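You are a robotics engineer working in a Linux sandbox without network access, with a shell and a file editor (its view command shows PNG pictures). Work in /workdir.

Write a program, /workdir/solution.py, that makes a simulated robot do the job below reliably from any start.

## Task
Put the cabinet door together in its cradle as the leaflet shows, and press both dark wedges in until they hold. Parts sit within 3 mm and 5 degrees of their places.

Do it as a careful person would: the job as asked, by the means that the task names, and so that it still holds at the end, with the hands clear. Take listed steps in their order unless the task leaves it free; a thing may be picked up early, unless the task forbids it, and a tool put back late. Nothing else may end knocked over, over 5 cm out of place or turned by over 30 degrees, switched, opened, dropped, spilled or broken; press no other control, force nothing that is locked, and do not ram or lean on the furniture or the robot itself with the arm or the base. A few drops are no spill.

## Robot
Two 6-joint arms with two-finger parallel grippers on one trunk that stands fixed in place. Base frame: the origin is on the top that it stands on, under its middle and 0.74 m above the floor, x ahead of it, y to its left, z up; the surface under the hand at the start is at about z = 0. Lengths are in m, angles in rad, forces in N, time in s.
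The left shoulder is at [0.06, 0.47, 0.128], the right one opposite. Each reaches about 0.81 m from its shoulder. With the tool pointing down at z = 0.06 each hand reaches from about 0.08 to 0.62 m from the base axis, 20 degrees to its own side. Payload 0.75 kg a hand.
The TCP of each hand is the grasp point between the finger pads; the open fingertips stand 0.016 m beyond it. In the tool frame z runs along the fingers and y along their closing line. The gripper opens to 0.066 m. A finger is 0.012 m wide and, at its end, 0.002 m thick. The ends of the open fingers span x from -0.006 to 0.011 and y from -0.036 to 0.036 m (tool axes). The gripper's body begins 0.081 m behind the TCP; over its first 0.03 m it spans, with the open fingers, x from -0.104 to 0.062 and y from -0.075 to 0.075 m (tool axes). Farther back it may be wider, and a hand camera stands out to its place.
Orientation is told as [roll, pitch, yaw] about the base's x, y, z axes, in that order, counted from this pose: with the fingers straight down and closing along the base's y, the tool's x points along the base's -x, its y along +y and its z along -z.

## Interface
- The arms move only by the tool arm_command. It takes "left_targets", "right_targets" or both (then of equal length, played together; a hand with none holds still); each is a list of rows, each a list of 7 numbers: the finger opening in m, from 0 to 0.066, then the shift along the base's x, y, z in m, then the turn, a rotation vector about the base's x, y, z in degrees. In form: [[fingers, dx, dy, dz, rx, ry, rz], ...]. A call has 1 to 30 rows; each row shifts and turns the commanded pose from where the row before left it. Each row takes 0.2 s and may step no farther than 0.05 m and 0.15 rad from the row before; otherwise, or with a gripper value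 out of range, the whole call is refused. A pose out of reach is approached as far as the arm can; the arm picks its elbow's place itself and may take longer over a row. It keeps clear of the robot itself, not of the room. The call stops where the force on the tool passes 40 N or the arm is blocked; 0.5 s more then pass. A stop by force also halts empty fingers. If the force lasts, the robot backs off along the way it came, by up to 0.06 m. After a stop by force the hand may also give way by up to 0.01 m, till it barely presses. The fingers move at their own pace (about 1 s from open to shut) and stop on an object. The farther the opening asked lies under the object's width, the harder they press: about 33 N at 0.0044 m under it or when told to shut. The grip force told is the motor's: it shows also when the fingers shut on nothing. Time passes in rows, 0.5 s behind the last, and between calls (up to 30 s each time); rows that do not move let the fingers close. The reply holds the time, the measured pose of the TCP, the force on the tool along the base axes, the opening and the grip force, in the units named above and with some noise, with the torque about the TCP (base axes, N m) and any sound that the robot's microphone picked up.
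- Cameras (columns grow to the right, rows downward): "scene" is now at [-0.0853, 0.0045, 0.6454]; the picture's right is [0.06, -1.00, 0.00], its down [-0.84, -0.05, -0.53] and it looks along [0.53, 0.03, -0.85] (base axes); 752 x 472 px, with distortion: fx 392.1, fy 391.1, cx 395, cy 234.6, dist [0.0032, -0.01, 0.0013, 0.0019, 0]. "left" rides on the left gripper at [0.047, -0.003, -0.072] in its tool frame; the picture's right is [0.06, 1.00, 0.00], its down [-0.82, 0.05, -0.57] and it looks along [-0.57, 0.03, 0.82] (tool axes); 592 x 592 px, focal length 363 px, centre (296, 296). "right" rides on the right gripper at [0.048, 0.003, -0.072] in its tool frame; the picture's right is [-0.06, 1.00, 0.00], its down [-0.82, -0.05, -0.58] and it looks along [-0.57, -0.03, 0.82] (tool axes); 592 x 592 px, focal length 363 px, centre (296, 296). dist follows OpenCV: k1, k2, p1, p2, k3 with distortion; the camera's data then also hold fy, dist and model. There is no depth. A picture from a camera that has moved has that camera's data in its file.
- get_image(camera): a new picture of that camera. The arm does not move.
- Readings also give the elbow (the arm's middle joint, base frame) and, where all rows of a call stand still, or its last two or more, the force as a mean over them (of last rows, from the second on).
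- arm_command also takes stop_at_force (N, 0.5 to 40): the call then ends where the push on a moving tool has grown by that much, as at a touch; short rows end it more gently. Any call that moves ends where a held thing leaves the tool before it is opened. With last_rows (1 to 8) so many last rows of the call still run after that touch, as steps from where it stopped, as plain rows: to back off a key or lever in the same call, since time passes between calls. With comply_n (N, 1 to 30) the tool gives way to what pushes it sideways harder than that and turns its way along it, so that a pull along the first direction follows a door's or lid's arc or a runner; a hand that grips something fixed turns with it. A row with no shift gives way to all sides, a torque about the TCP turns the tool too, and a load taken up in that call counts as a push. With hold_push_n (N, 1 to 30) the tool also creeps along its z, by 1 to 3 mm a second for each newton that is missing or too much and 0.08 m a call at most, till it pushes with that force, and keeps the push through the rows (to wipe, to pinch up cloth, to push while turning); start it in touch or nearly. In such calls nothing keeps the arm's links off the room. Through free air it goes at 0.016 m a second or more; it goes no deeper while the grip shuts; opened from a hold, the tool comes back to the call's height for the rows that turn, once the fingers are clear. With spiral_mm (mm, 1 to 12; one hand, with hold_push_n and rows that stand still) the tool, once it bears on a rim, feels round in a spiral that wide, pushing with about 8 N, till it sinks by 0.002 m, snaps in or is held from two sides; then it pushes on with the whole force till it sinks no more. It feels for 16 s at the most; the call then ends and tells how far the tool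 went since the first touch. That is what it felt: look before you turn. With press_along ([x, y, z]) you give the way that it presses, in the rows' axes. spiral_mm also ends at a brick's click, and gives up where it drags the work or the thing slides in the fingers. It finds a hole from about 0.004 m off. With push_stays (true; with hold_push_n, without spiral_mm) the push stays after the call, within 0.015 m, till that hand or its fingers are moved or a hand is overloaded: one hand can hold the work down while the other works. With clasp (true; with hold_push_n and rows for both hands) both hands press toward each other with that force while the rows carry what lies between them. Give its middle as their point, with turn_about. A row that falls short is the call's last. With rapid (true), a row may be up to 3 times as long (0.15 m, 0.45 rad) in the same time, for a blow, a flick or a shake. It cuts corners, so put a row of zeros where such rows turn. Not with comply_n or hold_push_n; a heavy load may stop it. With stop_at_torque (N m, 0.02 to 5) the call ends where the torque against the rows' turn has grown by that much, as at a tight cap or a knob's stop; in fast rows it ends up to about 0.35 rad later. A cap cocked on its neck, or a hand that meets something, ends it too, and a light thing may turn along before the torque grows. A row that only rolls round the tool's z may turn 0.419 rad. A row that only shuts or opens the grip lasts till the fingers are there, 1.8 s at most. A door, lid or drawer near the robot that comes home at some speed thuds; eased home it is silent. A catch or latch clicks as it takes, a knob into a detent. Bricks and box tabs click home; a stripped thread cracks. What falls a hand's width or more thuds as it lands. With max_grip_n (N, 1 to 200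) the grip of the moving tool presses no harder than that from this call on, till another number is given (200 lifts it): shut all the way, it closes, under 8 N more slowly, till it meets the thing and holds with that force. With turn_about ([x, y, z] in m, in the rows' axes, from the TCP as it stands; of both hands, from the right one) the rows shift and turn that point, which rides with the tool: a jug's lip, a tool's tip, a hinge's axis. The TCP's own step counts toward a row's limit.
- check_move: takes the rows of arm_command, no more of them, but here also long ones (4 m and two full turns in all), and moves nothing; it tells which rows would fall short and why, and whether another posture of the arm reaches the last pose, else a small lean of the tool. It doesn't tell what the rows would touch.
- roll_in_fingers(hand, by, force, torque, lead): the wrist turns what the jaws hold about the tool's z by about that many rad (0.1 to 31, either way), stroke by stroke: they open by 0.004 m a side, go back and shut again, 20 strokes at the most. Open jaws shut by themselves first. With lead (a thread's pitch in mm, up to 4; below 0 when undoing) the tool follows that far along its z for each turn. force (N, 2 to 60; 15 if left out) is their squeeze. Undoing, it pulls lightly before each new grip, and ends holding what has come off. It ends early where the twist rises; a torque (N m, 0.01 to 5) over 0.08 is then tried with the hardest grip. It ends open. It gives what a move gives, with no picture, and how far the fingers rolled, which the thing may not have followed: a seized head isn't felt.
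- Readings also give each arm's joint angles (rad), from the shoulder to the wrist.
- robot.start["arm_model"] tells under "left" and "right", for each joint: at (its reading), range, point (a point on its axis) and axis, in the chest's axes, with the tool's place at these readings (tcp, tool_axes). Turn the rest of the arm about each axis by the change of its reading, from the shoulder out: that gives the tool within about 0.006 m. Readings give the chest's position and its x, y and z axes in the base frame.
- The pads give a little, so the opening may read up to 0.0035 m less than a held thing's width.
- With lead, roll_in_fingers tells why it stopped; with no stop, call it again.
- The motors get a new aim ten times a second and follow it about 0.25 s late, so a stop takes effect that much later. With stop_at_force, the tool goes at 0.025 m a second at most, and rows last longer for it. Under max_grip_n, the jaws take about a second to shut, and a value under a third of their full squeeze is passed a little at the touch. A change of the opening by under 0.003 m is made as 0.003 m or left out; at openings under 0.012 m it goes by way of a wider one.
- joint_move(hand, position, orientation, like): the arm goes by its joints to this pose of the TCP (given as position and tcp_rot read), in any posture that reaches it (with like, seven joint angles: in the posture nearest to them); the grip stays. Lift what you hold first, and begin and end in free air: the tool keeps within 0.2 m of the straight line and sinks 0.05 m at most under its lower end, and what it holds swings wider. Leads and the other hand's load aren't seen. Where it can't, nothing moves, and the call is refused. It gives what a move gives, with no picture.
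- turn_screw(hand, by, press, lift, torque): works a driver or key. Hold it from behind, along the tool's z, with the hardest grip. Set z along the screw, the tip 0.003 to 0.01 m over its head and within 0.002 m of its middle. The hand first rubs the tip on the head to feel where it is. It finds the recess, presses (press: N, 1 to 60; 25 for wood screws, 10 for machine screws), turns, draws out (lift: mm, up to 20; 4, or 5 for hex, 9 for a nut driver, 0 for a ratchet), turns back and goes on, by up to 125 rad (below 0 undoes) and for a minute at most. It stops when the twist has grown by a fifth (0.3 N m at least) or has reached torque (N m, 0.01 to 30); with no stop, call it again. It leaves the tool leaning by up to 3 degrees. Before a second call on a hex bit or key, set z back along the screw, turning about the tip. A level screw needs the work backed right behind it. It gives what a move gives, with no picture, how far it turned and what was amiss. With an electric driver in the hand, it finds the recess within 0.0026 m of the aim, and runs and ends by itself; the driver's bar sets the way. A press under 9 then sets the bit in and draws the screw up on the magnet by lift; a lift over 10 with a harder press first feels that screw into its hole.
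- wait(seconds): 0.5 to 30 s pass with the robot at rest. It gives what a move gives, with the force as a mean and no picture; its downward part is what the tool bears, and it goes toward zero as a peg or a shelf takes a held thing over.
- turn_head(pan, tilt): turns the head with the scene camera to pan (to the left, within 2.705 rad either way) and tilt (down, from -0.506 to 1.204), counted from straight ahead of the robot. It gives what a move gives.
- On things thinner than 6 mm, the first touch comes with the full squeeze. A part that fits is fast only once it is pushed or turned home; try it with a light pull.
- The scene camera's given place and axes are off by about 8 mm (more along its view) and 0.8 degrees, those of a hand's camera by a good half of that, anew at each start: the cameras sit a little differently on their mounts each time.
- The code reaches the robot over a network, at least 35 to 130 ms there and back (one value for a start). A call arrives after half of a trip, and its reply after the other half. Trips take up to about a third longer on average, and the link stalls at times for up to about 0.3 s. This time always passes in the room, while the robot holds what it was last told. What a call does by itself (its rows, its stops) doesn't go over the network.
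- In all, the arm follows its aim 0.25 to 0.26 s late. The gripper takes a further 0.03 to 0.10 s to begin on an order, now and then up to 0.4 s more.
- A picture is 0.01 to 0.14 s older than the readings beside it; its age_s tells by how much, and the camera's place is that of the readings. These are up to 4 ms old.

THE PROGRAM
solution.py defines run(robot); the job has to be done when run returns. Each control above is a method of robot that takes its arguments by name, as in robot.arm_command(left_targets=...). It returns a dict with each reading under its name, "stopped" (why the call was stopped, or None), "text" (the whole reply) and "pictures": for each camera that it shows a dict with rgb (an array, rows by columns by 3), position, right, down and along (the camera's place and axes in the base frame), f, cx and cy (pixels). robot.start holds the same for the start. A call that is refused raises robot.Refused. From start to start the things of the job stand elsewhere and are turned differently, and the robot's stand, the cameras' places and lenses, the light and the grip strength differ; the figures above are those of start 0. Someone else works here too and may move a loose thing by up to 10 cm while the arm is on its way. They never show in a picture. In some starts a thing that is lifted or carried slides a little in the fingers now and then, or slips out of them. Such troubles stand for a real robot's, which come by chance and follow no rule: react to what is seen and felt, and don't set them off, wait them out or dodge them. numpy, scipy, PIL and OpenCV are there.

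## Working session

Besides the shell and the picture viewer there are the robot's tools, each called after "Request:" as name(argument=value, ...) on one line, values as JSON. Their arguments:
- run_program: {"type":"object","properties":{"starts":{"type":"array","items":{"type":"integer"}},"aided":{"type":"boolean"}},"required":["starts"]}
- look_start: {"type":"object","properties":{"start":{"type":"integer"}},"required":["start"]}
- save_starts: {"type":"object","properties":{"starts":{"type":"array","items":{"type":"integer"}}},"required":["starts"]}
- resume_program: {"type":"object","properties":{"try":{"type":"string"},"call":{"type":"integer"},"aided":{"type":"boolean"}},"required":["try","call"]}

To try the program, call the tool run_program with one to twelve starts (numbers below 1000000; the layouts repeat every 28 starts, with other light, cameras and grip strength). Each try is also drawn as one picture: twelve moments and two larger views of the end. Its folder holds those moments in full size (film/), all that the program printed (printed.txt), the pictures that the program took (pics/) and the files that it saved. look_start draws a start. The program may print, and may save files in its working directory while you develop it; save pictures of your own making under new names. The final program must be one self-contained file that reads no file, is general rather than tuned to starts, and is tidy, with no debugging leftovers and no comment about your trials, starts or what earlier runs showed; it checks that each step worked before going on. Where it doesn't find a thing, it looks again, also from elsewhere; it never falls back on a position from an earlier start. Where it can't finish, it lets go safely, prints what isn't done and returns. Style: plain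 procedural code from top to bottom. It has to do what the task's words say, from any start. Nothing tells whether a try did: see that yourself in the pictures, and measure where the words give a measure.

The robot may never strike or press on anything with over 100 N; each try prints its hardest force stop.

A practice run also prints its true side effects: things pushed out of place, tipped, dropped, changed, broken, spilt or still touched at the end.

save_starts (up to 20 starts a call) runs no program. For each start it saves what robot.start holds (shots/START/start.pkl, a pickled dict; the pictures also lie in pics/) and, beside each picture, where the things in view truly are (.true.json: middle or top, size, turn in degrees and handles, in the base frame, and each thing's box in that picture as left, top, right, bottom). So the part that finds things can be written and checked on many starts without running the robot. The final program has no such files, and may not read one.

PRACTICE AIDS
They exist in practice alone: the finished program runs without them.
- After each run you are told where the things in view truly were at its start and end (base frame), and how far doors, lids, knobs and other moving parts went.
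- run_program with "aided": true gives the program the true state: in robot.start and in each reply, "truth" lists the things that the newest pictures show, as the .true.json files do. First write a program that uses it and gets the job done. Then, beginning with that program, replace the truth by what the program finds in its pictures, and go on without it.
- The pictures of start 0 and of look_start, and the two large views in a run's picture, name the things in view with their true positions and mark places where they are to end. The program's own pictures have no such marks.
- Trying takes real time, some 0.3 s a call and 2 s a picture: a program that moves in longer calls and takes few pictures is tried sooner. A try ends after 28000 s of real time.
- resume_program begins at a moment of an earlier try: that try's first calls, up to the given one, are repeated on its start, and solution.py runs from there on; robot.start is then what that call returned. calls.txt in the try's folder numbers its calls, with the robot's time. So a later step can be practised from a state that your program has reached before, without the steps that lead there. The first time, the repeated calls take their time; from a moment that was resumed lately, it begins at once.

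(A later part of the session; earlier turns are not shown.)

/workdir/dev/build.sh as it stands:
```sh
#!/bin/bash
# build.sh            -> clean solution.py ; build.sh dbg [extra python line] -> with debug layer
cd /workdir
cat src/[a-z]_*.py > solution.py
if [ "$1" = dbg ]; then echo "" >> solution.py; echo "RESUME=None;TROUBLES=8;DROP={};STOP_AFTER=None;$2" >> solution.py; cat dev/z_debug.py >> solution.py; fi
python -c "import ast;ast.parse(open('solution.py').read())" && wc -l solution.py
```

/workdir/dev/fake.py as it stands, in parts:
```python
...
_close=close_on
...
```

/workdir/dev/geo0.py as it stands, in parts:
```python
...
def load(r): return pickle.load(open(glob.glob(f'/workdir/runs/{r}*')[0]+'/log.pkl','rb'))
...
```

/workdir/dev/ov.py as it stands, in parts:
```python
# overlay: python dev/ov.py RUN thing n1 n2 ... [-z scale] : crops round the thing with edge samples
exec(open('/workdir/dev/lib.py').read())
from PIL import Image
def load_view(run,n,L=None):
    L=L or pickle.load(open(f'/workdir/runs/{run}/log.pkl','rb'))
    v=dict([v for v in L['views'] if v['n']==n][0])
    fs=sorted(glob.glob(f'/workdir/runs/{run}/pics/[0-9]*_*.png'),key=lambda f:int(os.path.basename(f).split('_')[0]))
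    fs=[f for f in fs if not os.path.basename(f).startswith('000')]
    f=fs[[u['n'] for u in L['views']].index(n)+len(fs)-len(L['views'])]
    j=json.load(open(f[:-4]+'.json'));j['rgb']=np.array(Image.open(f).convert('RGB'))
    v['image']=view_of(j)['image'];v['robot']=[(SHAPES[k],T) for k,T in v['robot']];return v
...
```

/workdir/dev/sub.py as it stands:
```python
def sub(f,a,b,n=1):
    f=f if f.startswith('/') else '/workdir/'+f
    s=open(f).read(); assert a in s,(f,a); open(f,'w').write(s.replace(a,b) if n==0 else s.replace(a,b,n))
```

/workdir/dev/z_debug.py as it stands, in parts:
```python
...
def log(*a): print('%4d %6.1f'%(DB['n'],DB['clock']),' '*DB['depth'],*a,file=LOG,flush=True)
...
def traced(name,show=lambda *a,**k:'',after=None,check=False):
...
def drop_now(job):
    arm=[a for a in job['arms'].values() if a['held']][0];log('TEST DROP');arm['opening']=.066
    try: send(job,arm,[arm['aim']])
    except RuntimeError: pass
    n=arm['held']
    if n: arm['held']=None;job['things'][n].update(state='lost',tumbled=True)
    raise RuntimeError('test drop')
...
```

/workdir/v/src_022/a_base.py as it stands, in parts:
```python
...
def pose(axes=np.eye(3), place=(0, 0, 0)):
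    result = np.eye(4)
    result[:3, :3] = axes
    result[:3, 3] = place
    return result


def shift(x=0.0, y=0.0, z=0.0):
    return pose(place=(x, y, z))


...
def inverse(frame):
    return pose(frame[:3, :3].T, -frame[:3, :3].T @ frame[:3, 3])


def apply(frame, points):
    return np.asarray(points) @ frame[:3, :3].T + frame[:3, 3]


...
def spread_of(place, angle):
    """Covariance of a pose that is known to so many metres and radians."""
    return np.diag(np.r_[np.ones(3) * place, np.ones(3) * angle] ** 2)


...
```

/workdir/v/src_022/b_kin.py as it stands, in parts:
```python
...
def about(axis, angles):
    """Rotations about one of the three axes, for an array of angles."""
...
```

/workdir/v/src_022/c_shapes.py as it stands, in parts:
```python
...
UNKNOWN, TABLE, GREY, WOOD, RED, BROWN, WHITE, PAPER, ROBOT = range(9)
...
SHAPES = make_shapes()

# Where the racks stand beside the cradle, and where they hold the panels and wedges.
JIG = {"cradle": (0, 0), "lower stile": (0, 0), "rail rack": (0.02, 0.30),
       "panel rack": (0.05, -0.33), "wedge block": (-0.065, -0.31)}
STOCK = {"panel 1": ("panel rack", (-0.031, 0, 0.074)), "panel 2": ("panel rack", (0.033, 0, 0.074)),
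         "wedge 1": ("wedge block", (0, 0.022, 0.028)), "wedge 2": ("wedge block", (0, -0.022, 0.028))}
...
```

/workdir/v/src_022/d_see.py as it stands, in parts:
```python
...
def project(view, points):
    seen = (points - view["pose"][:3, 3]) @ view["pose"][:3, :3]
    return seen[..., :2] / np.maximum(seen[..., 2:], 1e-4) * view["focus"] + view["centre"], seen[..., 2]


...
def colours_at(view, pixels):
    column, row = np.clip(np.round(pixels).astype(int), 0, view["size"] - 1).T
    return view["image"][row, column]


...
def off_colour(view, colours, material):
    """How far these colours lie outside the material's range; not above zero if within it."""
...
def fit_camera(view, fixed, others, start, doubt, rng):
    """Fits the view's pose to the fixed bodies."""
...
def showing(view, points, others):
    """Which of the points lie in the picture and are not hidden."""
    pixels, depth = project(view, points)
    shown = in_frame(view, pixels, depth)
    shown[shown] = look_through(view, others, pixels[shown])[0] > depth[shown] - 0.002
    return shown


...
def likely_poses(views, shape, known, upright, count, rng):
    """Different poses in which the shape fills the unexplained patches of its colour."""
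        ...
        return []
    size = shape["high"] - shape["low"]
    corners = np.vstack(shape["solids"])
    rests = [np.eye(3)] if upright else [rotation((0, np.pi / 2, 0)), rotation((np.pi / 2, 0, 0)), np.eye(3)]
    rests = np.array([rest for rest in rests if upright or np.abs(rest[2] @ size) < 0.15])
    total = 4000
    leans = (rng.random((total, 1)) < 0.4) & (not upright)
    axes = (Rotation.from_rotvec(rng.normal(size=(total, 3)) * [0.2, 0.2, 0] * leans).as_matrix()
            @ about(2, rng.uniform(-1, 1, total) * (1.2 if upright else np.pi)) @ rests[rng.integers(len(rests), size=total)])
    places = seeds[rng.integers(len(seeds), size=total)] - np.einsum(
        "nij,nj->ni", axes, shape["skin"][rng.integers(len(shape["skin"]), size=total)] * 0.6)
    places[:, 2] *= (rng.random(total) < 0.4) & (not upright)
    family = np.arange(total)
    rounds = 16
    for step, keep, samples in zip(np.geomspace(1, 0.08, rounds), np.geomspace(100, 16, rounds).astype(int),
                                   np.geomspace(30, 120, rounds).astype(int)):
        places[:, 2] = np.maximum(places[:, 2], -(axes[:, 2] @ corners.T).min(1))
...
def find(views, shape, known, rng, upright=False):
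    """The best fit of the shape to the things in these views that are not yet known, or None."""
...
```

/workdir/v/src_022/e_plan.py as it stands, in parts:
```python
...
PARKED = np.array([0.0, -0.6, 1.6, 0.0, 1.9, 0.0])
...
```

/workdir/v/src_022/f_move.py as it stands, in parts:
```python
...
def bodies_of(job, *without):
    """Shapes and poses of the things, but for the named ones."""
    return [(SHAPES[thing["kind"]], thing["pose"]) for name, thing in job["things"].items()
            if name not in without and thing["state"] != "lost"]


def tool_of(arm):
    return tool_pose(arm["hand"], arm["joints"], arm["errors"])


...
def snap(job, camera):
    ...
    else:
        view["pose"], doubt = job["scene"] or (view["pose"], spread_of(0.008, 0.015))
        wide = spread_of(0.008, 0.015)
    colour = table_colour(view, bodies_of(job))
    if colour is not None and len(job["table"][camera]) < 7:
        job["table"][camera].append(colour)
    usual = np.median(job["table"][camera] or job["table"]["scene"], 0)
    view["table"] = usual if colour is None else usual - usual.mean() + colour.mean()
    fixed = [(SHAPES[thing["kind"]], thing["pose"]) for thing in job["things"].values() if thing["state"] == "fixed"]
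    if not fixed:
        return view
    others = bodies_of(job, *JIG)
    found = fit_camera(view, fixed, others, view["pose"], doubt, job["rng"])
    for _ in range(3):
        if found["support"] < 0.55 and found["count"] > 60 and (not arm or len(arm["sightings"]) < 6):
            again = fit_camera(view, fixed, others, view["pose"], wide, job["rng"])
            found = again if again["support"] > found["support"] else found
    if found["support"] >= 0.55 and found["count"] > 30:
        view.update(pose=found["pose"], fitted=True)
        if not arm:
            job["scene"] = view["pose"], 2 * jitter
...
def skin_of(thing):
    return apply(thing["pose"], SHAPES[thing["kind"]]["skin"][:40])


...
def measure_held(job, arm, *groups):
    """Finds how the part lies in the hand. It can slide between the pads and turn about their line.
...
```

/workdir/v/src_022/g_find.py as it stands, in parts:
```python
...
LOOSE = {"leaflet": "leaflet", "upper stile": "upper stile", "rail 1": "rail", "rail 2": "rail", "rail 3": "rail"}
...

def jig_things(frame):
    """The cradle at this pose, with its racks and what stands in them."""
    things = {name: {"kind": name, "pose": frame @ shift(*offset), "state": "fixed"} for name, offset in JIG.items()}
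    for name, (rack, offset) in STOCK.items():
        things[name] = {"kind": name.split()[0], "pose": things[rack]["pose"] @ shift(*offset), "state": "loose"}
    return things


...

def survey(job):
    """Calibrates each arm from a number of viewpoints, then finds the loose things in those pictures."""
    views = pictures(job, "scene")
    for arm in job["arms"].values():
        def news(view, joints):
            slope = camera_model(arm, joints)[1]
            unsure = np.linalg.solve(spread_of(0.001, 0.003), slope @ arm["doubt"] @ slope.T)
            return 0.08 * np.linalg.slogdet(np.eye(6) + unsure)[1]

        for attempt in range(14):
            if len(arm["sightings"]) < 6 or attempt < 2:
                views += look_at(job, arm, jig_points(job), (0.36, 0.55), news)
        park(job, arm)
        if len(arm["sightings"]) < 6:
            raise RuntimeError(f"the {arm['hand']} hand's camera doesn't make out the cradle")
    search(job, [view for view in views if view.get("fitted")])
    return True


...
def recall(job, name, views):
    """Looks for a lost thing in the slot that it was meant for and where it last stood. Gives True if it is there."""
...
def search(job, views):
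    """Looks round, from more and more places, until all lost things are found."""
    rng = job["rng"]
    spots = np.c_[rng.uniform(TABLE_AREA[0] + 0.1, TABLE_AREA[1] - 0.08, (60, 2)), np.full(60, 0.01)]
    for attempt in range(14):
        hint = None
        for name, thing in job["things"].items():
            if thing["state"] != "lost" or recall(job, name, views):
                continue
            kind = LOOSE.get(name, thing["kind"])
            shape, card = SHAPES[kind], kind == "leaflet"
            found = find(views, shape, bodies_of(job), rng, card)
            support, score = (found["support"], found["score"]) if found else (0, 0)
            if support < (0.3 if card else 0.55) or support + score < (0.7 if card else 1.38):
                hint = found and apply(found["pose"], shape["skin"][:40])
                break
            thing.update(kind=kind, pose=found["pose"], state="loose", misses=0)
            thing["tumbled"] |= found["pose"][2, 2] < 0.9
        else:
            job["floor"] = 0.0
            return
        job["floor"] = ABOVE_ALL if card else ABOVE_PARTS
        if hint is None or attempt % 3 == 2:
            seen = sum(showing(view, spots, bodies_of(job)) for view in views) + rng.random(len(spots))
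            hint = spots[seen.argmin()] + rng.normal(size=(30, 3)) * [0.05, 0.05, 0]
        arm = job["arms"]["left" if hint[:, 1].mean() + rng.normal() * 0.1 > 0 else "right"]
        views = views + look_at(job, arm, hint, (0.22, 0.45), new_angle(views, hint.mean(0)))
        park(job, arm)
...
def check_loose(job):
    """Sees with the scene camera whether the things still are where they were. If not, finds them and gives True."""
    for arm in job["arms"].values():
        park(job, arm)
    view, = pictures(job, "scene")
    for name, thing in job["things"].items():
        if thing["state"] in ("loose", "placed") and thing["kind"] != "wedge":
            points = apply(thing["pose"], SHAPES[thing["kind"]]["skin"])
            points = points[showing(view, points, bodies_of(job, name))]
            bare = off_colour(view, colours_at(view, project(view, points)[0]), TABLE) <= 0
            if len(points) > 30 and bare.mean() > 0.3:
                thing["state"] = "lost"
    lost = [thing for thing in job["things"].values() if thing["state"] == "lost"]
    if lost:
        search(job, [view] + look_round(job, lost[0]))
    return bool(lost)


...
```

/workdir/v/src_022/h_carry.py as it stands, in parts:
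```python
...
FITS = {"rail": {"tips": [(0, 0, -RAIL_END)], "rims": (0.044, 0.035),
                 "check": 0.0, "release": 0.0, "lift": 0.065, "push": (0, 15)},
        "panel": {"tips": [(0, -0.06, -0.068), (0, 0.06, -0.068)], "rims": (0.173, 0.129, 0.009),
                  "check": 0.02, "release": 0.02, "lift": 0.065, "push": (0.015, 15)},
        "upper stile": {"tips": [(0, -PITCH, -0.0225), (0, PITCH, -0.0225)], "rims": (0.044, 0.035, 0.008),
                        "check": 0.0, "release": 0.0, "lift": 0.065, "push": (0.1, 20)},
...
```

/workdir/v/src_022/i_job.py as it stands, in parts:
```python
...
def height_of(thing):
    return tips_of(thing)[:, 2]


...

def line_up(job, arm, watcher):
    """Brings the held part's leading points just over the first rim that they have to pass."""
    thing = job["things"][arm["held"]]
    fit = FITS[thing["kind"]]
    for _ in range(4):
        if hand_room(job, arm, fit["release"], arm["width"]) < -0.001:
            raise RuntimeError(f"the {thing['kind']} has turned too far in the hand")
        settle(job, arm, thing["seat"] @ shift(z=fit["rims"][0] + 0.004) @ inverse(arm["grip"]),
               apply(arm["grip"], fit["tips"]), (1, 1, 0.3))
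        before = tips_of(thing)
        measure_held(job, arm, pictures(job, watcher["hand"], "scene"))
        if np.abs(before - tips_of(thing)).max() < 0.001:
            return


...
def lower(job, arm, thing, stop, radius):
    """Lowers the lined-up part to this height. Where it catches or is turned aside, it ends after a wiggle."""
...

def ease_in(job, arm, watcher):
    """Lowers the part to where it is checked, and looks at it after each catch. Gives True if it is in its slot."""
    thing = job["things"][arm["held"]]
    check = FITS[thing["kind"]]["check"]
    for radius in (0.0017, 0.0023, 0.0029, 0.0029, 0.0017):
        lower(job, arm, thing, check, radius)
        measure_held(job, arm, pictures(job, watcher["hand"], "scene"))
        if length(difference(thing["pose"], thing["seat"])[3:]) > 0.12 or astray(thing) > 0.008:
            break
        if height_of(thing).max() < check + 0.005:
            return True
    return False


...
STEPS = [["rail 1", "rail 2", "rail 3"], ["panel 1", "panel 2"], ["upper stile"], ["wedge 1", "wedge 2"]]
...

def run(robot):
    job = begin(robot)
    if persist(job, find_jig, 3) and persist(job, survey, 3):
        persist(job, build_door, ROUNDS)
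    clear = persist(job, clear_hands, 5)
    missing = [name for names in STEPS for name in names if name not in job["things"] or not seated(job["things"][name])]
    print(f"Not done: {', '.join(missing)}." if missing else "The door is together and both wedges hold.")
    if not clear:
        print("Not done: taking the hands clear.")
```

```bash
cd /workdir; cat > /tmp/p5.py <<'EOF'
import sys;sys.path.insert(0,'/workdir/dev')
from sub import sub
sub('src/c_shapes.py','''# Where the racks stand beside the cradle, and where they hold the panels and wedges.
JIG = {"cradle": (0, 0), "lower stile": (0, 0), "rail rack": (0.02, 0.30),
       "panel rack": (0.05, -0.33), "wedge block": (-0.065, -0.31)}
''','''# The jig: where its racks are first looked for beside the cradle, and where they hold the panels and wedges.
CRADLE = {"cradle": (0, 0), "lower stile": (0, 0)}
RACKS = {"rail rack": (0.02, 0.30), "panel rack": (0.05, -0.33), "wedge block": (-0.065, -0.31)}
JIG = {**CRADLE, **RACKS}
''')
sub('src/f_move.py','''    fixed = [(SHAPES[thing["kind"]], thing["pose"]) for thing in job["things"].values() if thing["state"] == "fixed"]
    if not fixed:
        return view
    others = bodies_of(job, *JIG)
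''','''    if not job["things"]:
        return view
    names = fixtures(job)
    fixed, others = [(SHAPES[name], job["things"][name]["pose"]) for name in names], bodies_of(job, *names)
''')
sub('src/f_move.py','''def tool_of(arm):''','''def fixtures(job):
    return [name for name, thing in job["things"].items() if thing["state"] == "fixed"]


def tool_of(arm):''')
s=open('/workdir/src/g_find.py').read()
a=s.index('def jig_things');b=s.index('def survey')
s=s[:a]+'''def fill_rack(things, name, state):
    """Expects the panels or wedges to stand in their slots in this rack."""
    for part, (rack, offset) in STOCK.items():
        if rack == name:
            things.setdefault(part, {"kind": part.split()[0]}).update(pose=things[rack]["pose"] @ shift(*offset), state=state)


def jig_things(frame):
    """The cradle at this pose, with its racks and what stands in them."""
    things = {name: {"kind": name, "pose": frame @ shift(*offset), "state": "fixed"} for name, offset in JIG.items()}
    for rack in RACKS:
        fill_rack(things, rack, "loose")
    return things


def fit_jig(job, view, frame, count):
    """Fits a view to the first count things of the jig. Gives how well they match, and the camera's pose in the jig."""
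    bodies = bodies_of({"things": jig_things(frame)})
    fixed, stock = bodies[:count], bodies[len(JIG):] * (count == len(JIG))
    found = {"pose": view["pose"]}
    for doubt in (spread_of(0.012, 0.025), spread_of(0.004, 0.008)):
        found = fit_camera(view, fixed, stock, found["pose"], doubt, job["rng"])
    for _ in range(4 if found["support"] > 0.6 else 0):
        doubt = np.linalg.inv(found["weight"] / 20 + np.linalg.inv(spread_of(0.01, 0.02)))
        found = fit_camera(view, fixed, stock, found["pose"], doubt, job["rng"])
    return found["support"] * (found["count"] > 30 * count), inverse(frame) @ found["pose"]


def gone(job, name, view):
    """Whether the bare table shows where this thing should be."""
    thing = job["things"][name]
    points = apply(thing["pose"], SHAPES[thing["kind"]]["skin"])
    points = points[showing(view, points, bodies_of(job, name))]
    return len(points) > 30 and (off_colour(view, colours_at(view, project(view, points)[0]), TABLE) <= 0).mean() > 0.3


def find_jig(job):
    """Takes the arms out of the way and finds the cradle with the scene camera, and the racks if they stand beside it."""
    for arm in job["arms"].values():
        bend = max(0.9 - arm["joints"][2], 0)
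        if arm["joints"][1] > PARKED[1]:
            swing(job, arm, arm["joints"] + [0, -0.3 - 0.55 * bend, bend, 0, -0.45 * bend, 0])
    for arm in job["arms"].values():
        park(job, arm)
    for names, (pan, tilt) in itertools.product((JIG, CRADLE), ((0, 1.0), (0.1, 0.92), (-0.1, 1.08), (0, 0.96))):
        call(job, "turn_head", pan=pan, tilt=tilt)
        view, = pictures(job, "scene")
        fits = [fit_jig(job, view, frame, len(names)) for kind in ("cradle", "racks")
                for frame, _ in likely_poses([view], SHAPES[kind], [], True, 3, job["rng"])]
        support, camera = max(fits, key=lambda fit: fit[0], default=(0, None))
        if support > 0.6:
            break
    else:
        raise RuntimeError("the cradle can't be found")
    told = view["pose"] @ inverse(camera)
    job["jig"] = pose(about(2, np.arctan2(told[1, 0], told[0, 0])), (told[0, 3], told[1, 3], 0))
    view["pose"] = job["jig"] @ camera
    job["scene"] = view["pose"], spread_of(0.001, 0.002)
    things = job["things"] = jig_things(job["jig"])
    for rack in RACKS:
        if rack not in names or gone(job, rack, view):
            things[rack]["state"] = "lost"
            fill_rack(things, rack, "lost")
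    things.update({name: {"kind": kind, "state": "lost"} for name, kind in LOOSE.items()})
    for thing in things.values():
        thing.update(misses=0, moves=0, tries=0, pushes=0, puts=0, fast=False, tumbled=False)
    return True


def jig_points(job):
    """Points on the tops of the cradle and the racks."""
    tops = []
    for name in fixtures(job):
        points = skin_of(job["things"][name])[:10]
        tops.append(np.c_[points[:, :2], np.full(10, SHAPES[name]["high"][2] + 0.001)])
    return np.vstack(tops)


'''+s[b:]
open('/workdir/src/g_find.py','w').write(s)
sub('src/g_find.py','''        for name, thing in job["things"].items():
            if thing["state"] != "lost" or recall(job, name, views):
                continue
''','''        for name, thing in sorted(job["things"].items(), key=lambda item: item[0] != "leaflet"):
            if thing["state"] != "lost" or recall(job, name, views):
                continue
''')
sub('src/g_find.py','''found = find(views, shape, bodies_of(job), rng, card)''','''found = find(views, shape, bodies_of(job), rng, card or name in RACKS)''')
sub('src/g_find.py','''            thing["tumbled"] |= found["pose"][2, 2] < 0.9
''','''            thing["tumbled"] |= found["pose"][2, 2] < 0.9
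            fill_rack(job["things"], name, "lost")
''')
sub('src/g_find.py','''        if thing["state"] in ("loose", "placed") and thing["kind"] != "wedge":
            points = apply(thing["pose"], SHAPES[thing["kind"]]["skin"])
            points = points[showing(view, points, bodies_of(job, name))]
            bare = off_colour(view, colours_at(view, project(view, points)[0]), TABLE) <= 0
            if len(points) > 30 and bare.mean() > 0.3:
                thing["state"] = "lost"
''','''        if thing["state"] in ("loose", "placed") and thing["kind"] != "wedge" and gone(job, name, view):
            thing["state"] = "lost"
''')
sub('src/d_see.py','(1.2 if upright else np.pi)','(1.2 if shape["material"] == PAPER else np.pi / (1 + upright))')
EOF
python /tmp/p5.py
cat > dev/tj.py <<'EOF'
# offline find_jig test on first scene pictures of runs: python dev/tj.py mode runs...
exec(open('/workdir/dev/ov.py').read().split("if __name__")[0])
mode=sys.argv[1]
if mode!='0':
    RACKS.update({'1':{'panel rack':(-0.1,-0.42)},'3':{'panel rack':(0.2,0.3),'wedge block':(-.1,.25),'rail rack':(0.2,-.35)}}[mode]);JIG.update(RACKS)
def swing(*a): pass
def park(*a): pass
def call(*a,**k): CNT[0]+=1
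for run in sys.argv[2:]:
    L=pickle.load(open(f'/workdir/runs/{run}/log.pkl','rb'));n=L['views'][0]['n'];CNT=[0]
    def pictures(job,c): return [load_view(run,n,L)]
    job={'arms':{},'rng':np.random.default_rng(0),'things':{}};t0=time.time()
    find_jig(job);v=pictures(job,0)[0];v['pose']=job['scene'][0];b=[]
    for name in RACKS:
        t=job['things'][name];P=apply(t['pose'],SHAPES[name]['skin']);P=P[showing(v,P,bodies_of(job,name))]
        b.append('%d:%.2f'%(len(P),(off_colour(v,colours_at(v,project(v,P)[0]),TABLE)<=0).mean() if len(P) else 0))
    ref=L['views'][1]['things']['cradle']['pose']
    print(run,CNT[0],(job['jig']-ref)[:2,3].round(4),b,[k for k in RACKS if job['things'][k]['state']=='lost'],'%.0f'%(time.time()-t0),flush=True)
EOF
export OMP_NUM_THREADS=1 OPENBLAS_NUM_THREADS=1; (python dev/tj.py 0 $(ls runs | grep -E '^(019|020)_') > v/f1.txt 2>&1 & python dev/tj.py 0 $(ls runs | grep -E '^022_') > v/f2.txt 2>&1;  python dev/tj.py 3 022_start60 022_start94 022_start106 >> v/f2.txt 2>&1; wait); cat v/f1.txt v/f2.txt
```

```text
019_start0 1 [-0. -0.] ['120:0.00', '61:0.00', '103:0.00'] [] 3
019_start10 1 [-0. -0.] ['120:0.00', '61:0.00', '97:0.00'] [] 3
019_start12 1 [0. 0.] ['120:0.00', '61:0.00', '99:0.00'] [] 2
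019_start17 1 [0. 0.] ['120:0.00', '61:0.00', '92:0.00'] [] 2
019_start19 1 [-0.  0.] ['120:0.00', '61:0.00', '99:0.00'] [] 2
019_start23 1 [ 0. -0.] ['120:0.00', '61:0.00', '97:0.00'] [] 2
019_start24 1 [-0. -0.] ['120:0.00', '62:0.00', '92:0.00'] [] 2
019_start3 1 [-0. -0.] ['120:0.00', '61:0.00', '93:0.00'] [] 2
019_start4 1 [-0.  0.] ['120:0.00', '61:0.00', '101:0.00'] [] 2
019_start5 1 [-0.  0.] ['120:0.00', '61:0.00', '103:0.00'] [] 3
019_start7 1 [-0. -0.] ['120:0.00', '62:0.00', '96:0.00'] [] 3
019_start9 1 [0. 0.] ['120:0.00', '61:0.00', '103:0.00'] [] 3
020_start58 1 [0. 0.] ['120:0.00', '61:0.00', '103:0.00'] [] 4
020_start60 1 [ 0. -0.] ['120:0.00', '61:0.00', '101:0.00'] [] 3
020_start66 1 [0. 0.] ['120:0.00', '61:0.00', '97:0.00'] [] 3
020_start67 1 [-0. -0.] ['120:0.00', '61:0.00', '103:0.00'] [] 3
020_start71 1 [0. 0.] ['120:0.00', '61:0.00', '103:0.00'] [] 3
020_start72 1 [-0.  0.] ['120:0.00', '61:0.00', '103:0.00'] [] 3
020_start74 1 [0. 0.] ['120:0.00', '61:0.00', '103:0.00'] [] 3
020_start77 1 [0. 0.] ['120:0.00', '61:0.00', '103:0.00'] [] 2
020_start79 1 [-0. -0.] ['120:0.00', '61:0.00', '97:0.00'] [] 3
020_start80 1 [0. 0.] ['120:0.00', '62:0.00', '91:0.00'] [] 3
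020_start81 1 [ 0.    -0.001] ['120:0.00', '61:0.00', '103:0.00'] [] 3
020_start82 1 [-0.     0.002] ['120:0.00', '61:0.00', '103:0.00'] [] 3
022_start103 1 [-0.  0.] ['120:0.00', '61:0.00', '101:0.00'] [] 2
022_start106 1 [0. 0.] ['120:0.00', '61:0.00', '94:0.00'] [] 2
022_start107 1 [0. 0.] ['120:0.00', '61:0.00', '96:0.00'] [] 3
022_start108 1 [-0. -0.] ['120:0.00', '62:0.00', '91:0.00'] [] 2
022_start110 1 [-0. -0.] ['120:0.00', '61:0.00', '103:0.00'] [] 2
022_start111 1 [-0.  0.] ['120:0.00', '61:0.00', '103:0.00'] [] 2
022_start60 1 [-0. -0.] ['120:0.00', '61:0.00', '101:0.00'] [] 2
022_start84 1 [-0. -0.] ['120:0.00', '61:0.00', '103:0.00'] [] 3
022_start87 1 [-0. -0.] ['120:0.00', '61:0.00', '93:0.00'] [] 3
022_start88 1 [0. 0.] ['120:0.00', '61:0.00', '102:0.00'] [] 3
022_start94 1 [-0. -0.] ['120:0.00', '61:0.00', '97:0.00'] [] 3
022_start99 1 [ 0. -0.] ['120:0.00', '61:0.00', '103:0.00'] [] 3
022_start60 5 [ 0. -0.] ['120:0.60', '120:0.80', '120:0.28'] ['rail rack', 'panel rack', 'wedge block'] 10
022_start94 5 [ 0.001 -0.   ] ['120:0.63', '120:0.57', '120:0.88'] ['rail rack', 'panel rack', 'wedge block'] 10
022_start106 5 [ 0.    -0.001] ['120:0.61', '120:0.43', '120:0.93'] ['rail rack', 'panel rack', 'wedge block'] 10
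```

```bash
cd /workdir; cat > /tmp/p6.py <<'EOF'
import sys;sys.path.insert(0,'/workdir/dev')
from sub import sub
s=open('/workdir/src/g_find.py').read()
a=s.index('def fill_rack');b=s.index('def fit_jig')
s=s[:a]+'''def stock_of(rack, frame):
    """The panels or wedges that belong in this rack, with their poses there."""
    return {name: frame @ shift(*offset) for name, (holder, offset) in STOCK.items() if holder == rack}


def jig_things(frame):
    """The cradle at this pose, with its racks and what stands in them."""
    things = {name: {"kind": name, "pose": frame @ shift(*offset), "state": "fixed"} for name, offset in JIG.items()}
    for rack in RACKS:
        for name, place in stock_of(rack, things[rack]["pose"]).items():
            things[name] = {"kind": name.split()[0], "pose": place, "state": "loose"}
    return things


'''+s[b:]
open('/workdir/src/g_find.py','w').write(s)
sub('src/g_find.py','''            things[rack]["state"] = "lost"
            fill_rack(things, rack, "lost")
''','''            for name in (rack, *stock_of(rack, pose())):
                things[name]["state"] = "lost"
''')
sub('src/g_find.py','''            fill_rack(job["things"], name, "lost")
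''','''            for part, place in stock_of(name, found["pose"]).items():
                if job["things"][part]["state"] == "lost":
                    job["things"][part]["pose"] = place
''')
EOF
python /tmp/p6.py
cat > dev/panels.py <<'EOF'
import re,glob,sys
for f in sorted(sum([glob.glob(f'/workdir/runs/{r}_start*/log.txt') for r in sys.argv[1:]],[])):
    cur=None;L=open(f).read().split('\n')
    for i,l in enumerate(L):
        m=re.search(r'put (panel \d) (\w+) seat \[ *([-\d.]+) +([-\d.]+)',l)
        if m: cur=[f.split('/')[-2].replace('start',''),m[1][-1],m[2][0],m[4][:4]];ev=[];ys=[];h=None
        if not cur: continue
        m=re.search(r'refit panel.*seat \[([-\d.]+) ([-\d.]+) ([-\d.]+)\|([-\d.]+)',l)
        if m:
            h=float(m[3])
            if h<170: ev.append('h%.0f/%.0f°'%(h,float(m[4])))
        if 'wiggle' in l: ev.append('w'+l.split()[-1][:3])
        if 'check_placed' in l or 'TROUBLE' in l:
            if any(e[0]=='w' for e in ev): print(*cur,*ev)
            cur=None
EOF
python dev/panels.py 019 020 022
```

```text
019_10 2 l 95.3 w124 w114 w104 h119/10° w26. w24. w25. h36/1° w27. w29. w29. h40/1°
019_12 1 r -101 w123 h23/1° h22/-0° h20/-0°
019_12 1 r -101 h16/-1° w5.7 w6.1 w6.1
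019_19 2 l 46.6 w123 w122 h18/2°
019_24 2 l 5.27 h18/2° w13. w13. w13.
019_3 1 r -89. h16/-1° w5.0 w5.9 w5.9
019_7 1 r -92. w124 w122 h17/-2°
019_9 1 r -39. h18/-0° w12. w14. w14.
020_58 2 l 110. w123 w121 w115 h123/6° h16/0°
020_66 2 l 103. h18/0° w9.6 w10. w10.
020_67 1 r -46. h17/-0° w12. w12. w12.
020_67 2 l 103. w165 w159 w133 w133 w133 h135/-33°
020_77 2 l 104. w115 w110 w106 h118/10° h18/-0°
020_79 2 l 110. w123 w106 w106 h18/2°
020_80 2 r 0.12 w172 w124 w122 w121 h127/-3°
020_80 2 l 0.12 w123 h20/1° w14. w14. w15.
020_81 1 r -43. w124 h18/0° w12. w13. w13.
022_103 2 l 54.7 h18/0° w12.
022_106 1 r -143 w115 h121/8°
022_106 1 l 6.8 h19/-1° w11.
022_107 2 l 103. w113 h120/9° h13/0°
022_108 2 l 0.34 h18/0° w9.9
022_110 1 r -60. h20/0° w9.7
022_60 2 l 50.7 h19/0° w12.
022_88 1 r -97. w120 h125/4° w120 h126/4° w120 h125/3° w120 h126/3° w120 h125/4° w131 h132/0° h18/-0°
```

```bash
cd /workdir; cat > /tmp/p7.py <<'EOF'
import sys;sys.path.insert(0,'/workdir/dev')
from sub import sub
f='src/i_job.py'
sub(f,'''def line_up(job, arm, watcher):
    """Brings the held part's leading points just over the first rim that they have to pass."""''','''def line_up(job, arm, watcher, rim):
    """Brings the held part's leading points just over a rim that they have to pass."""''')
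sub(f,'''shift(z=fit["rims"][0] + 0.004) @ inverse(arm["grip"]),''','''shift(z=rim + 0.004) @ inverse(arm["grip"]),''')
sub(f,'''def ease_in(job, arm, watcher):
    """Lowers the part to where it is checked, and looks at it after each catch. Gives True if it is in its slot."""
    thing = job["things"][arm["held"]]
    check = FITS[thing["kind"]]["check"]
''','''def pass_rim(job, arm, watcher, rim):
    """Takes a panel just past a rim. A corner that catches turns it in the hand; then it is lifted and set aside."""
    thing = job["things"][arm["held"]]
    for _ in range(5):
        lower(job, arm, thing, rim - 0.004, 0.0017)
        measure_held(job, arm, pictures(job, watcher["hand"], "scene"))
        heights = height_of(thing)
        if heights.max() < rim - 0.001:
            return True
        line_up(job, arm, watcher, max(rim, heights.max()))
        arm["grip"] = arm["grip"] @ shift(y=np.clip(0.3 * (heights[1] - heights[0]), -0.0008, 0.0008))
    return False


def ease_in(job, arm, watcher):
    """Lowers the part to where it is checked, and looks at it after each catch. Gives True if it is in its slot."""
    thing = job["things"][arm["held"]]
    check, rims = FITS[thing["kind"]]["check"], FITS[thing["kind"]]["rims"]
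    if thing["kind"] == "panel" and not all(pass_rim(job, arm, watcher, rim) for rim in rims[:2]):
        return False
''')
sub(f,'''        line_up(job, arm, watcher)
''','''        line_up(job, arm, watcher, fit["rims"][0])
''')
f='dev/z_debug.py'
sub(f,'''def run(robot):
''','''import os
START=int(os.getcwd().split('start')[-1]) if 'start' in os.getcwd() else 0
if RANDOM:
    _r=np.random.default_rng(START);PLAN={n:(_r.uniform(2,11) if _r.random()<.85 else _r.uniform(11,30)) for n in _r.choice(sum(STEPS,[]),RANDOM,replace=False,p=np.array([1,1,1,2,2,3,2,2])/14)}
    log('PLAN',PLAN);_close,_swing,_send=close_on,swing,send
    def close_on(job,name,plan):
        _close(job,name,plan)
        if name in PLAN: DB['drop']=(name,DB['clock']+PLAN.pop(name)-.5)
    def due(arm,ahead): return arm['held'] and DB.get('drop') and DB['drop'][0]==arm['held'] and DB['clock']+ahead>=DB['drop'][1]
    def swing(job,arm,goal,splits=0):
        if due(arm,3):
            DB['drop']=None;_swing(job,arm,arm['joints']+_r.uniform(.1,1)*(goal-arm['joints']));drop_now(job)
        return _swing(job,arm,goal,splits)
    def send(job,arm,aims):
        if due(arm,0): DB['drop']=None;drop_now(job)
        return _send(job,arm,aims)
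if START in WRONG:
    RACKS.update({1:{'panel rack':(-0.1,-0.42)},2:{'wedge block':(-.1,.25)},3:{'panel rack':(0.2,0.3),'wedge block':(-.1,.25),'rail rack':(0.2,-.35)}}[WRONG[START]]);JIG.update(RACKS)
traced('pass_rim',lambda j,a,w,r:r,lambda r,*a:r)
def run(robot):
''')
sub('dev/build.sh','RESUME=None;','RESUME=None;RANDOM=0;WRONG={};')
EOF
python /tmp/p7.py; dev/fk.sh "0 10" "22 24" && dev/build.sh dbg "TROUBLES=20;RANDOM=2;WRONG={113:3,114:1,117:2}"; rm -rf v/src_023; cp -r src v/src_023
```

```text
0 [0.315 0.03 ] L(0.1) [end 0.1] L(0.5) [mid 0.1] L(1.8) <14 R> [end 0.0] R(0.5) [pan 0.2] v14 R(1.7) <13 L> [pan 0.0] v4 L(0.0) [upp 0.0] R(0.3) [wed 0.0] v6 L(0.9) [wed 0.0] v4 R(0.3) [wed 0.0] v6 |50
10 [0.215 0.03 ] 14 pen-0.13 R(0.0) {down upper stile [0.07 0.02]} L(0.1) <19 R> [end 0.0] L(0.9) [mid 0.1] L(1.8) <11 R> [end 0.0] R(0.4) [pan 0.1] v6 R(1.7) <12 L> [pan 0.0] v4 R(0.0) [upp 0.0] R(0.3) [wed 0.0] v6 L(0.9) [wed 0.0] v4 R(0.3) [wed 0.0] v6 |57
22 [ 0.315 -0.071] L(0.0) [end 0.0] L(1.0) <30 R> [end 0.0] L(0.5) [mid 0.1] R(0.2) [pan 0.1] v10 R(2.1) <14 L> [pan 0.4] v12 R(0.0) [upp 0.0] R(0.3) [wed 0.0] v4 R(0.4) [wed 0.0] v4 |47
24 [ 0.265 -0.07 ] 13 pen-0.00 L(0.1) [end 0.4] L(0.5) <11 R> [end 0.0] R(0.5) [mid 0.1] R(0.2) [pan 0.0] v10 R(1.5) [pan 1.2] v20 R(0.0) [upp 0.0] R(0.3) [wed 0.0] v6 R(0.4) [wed 0.0] v4 |52
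2564 solution.py
```

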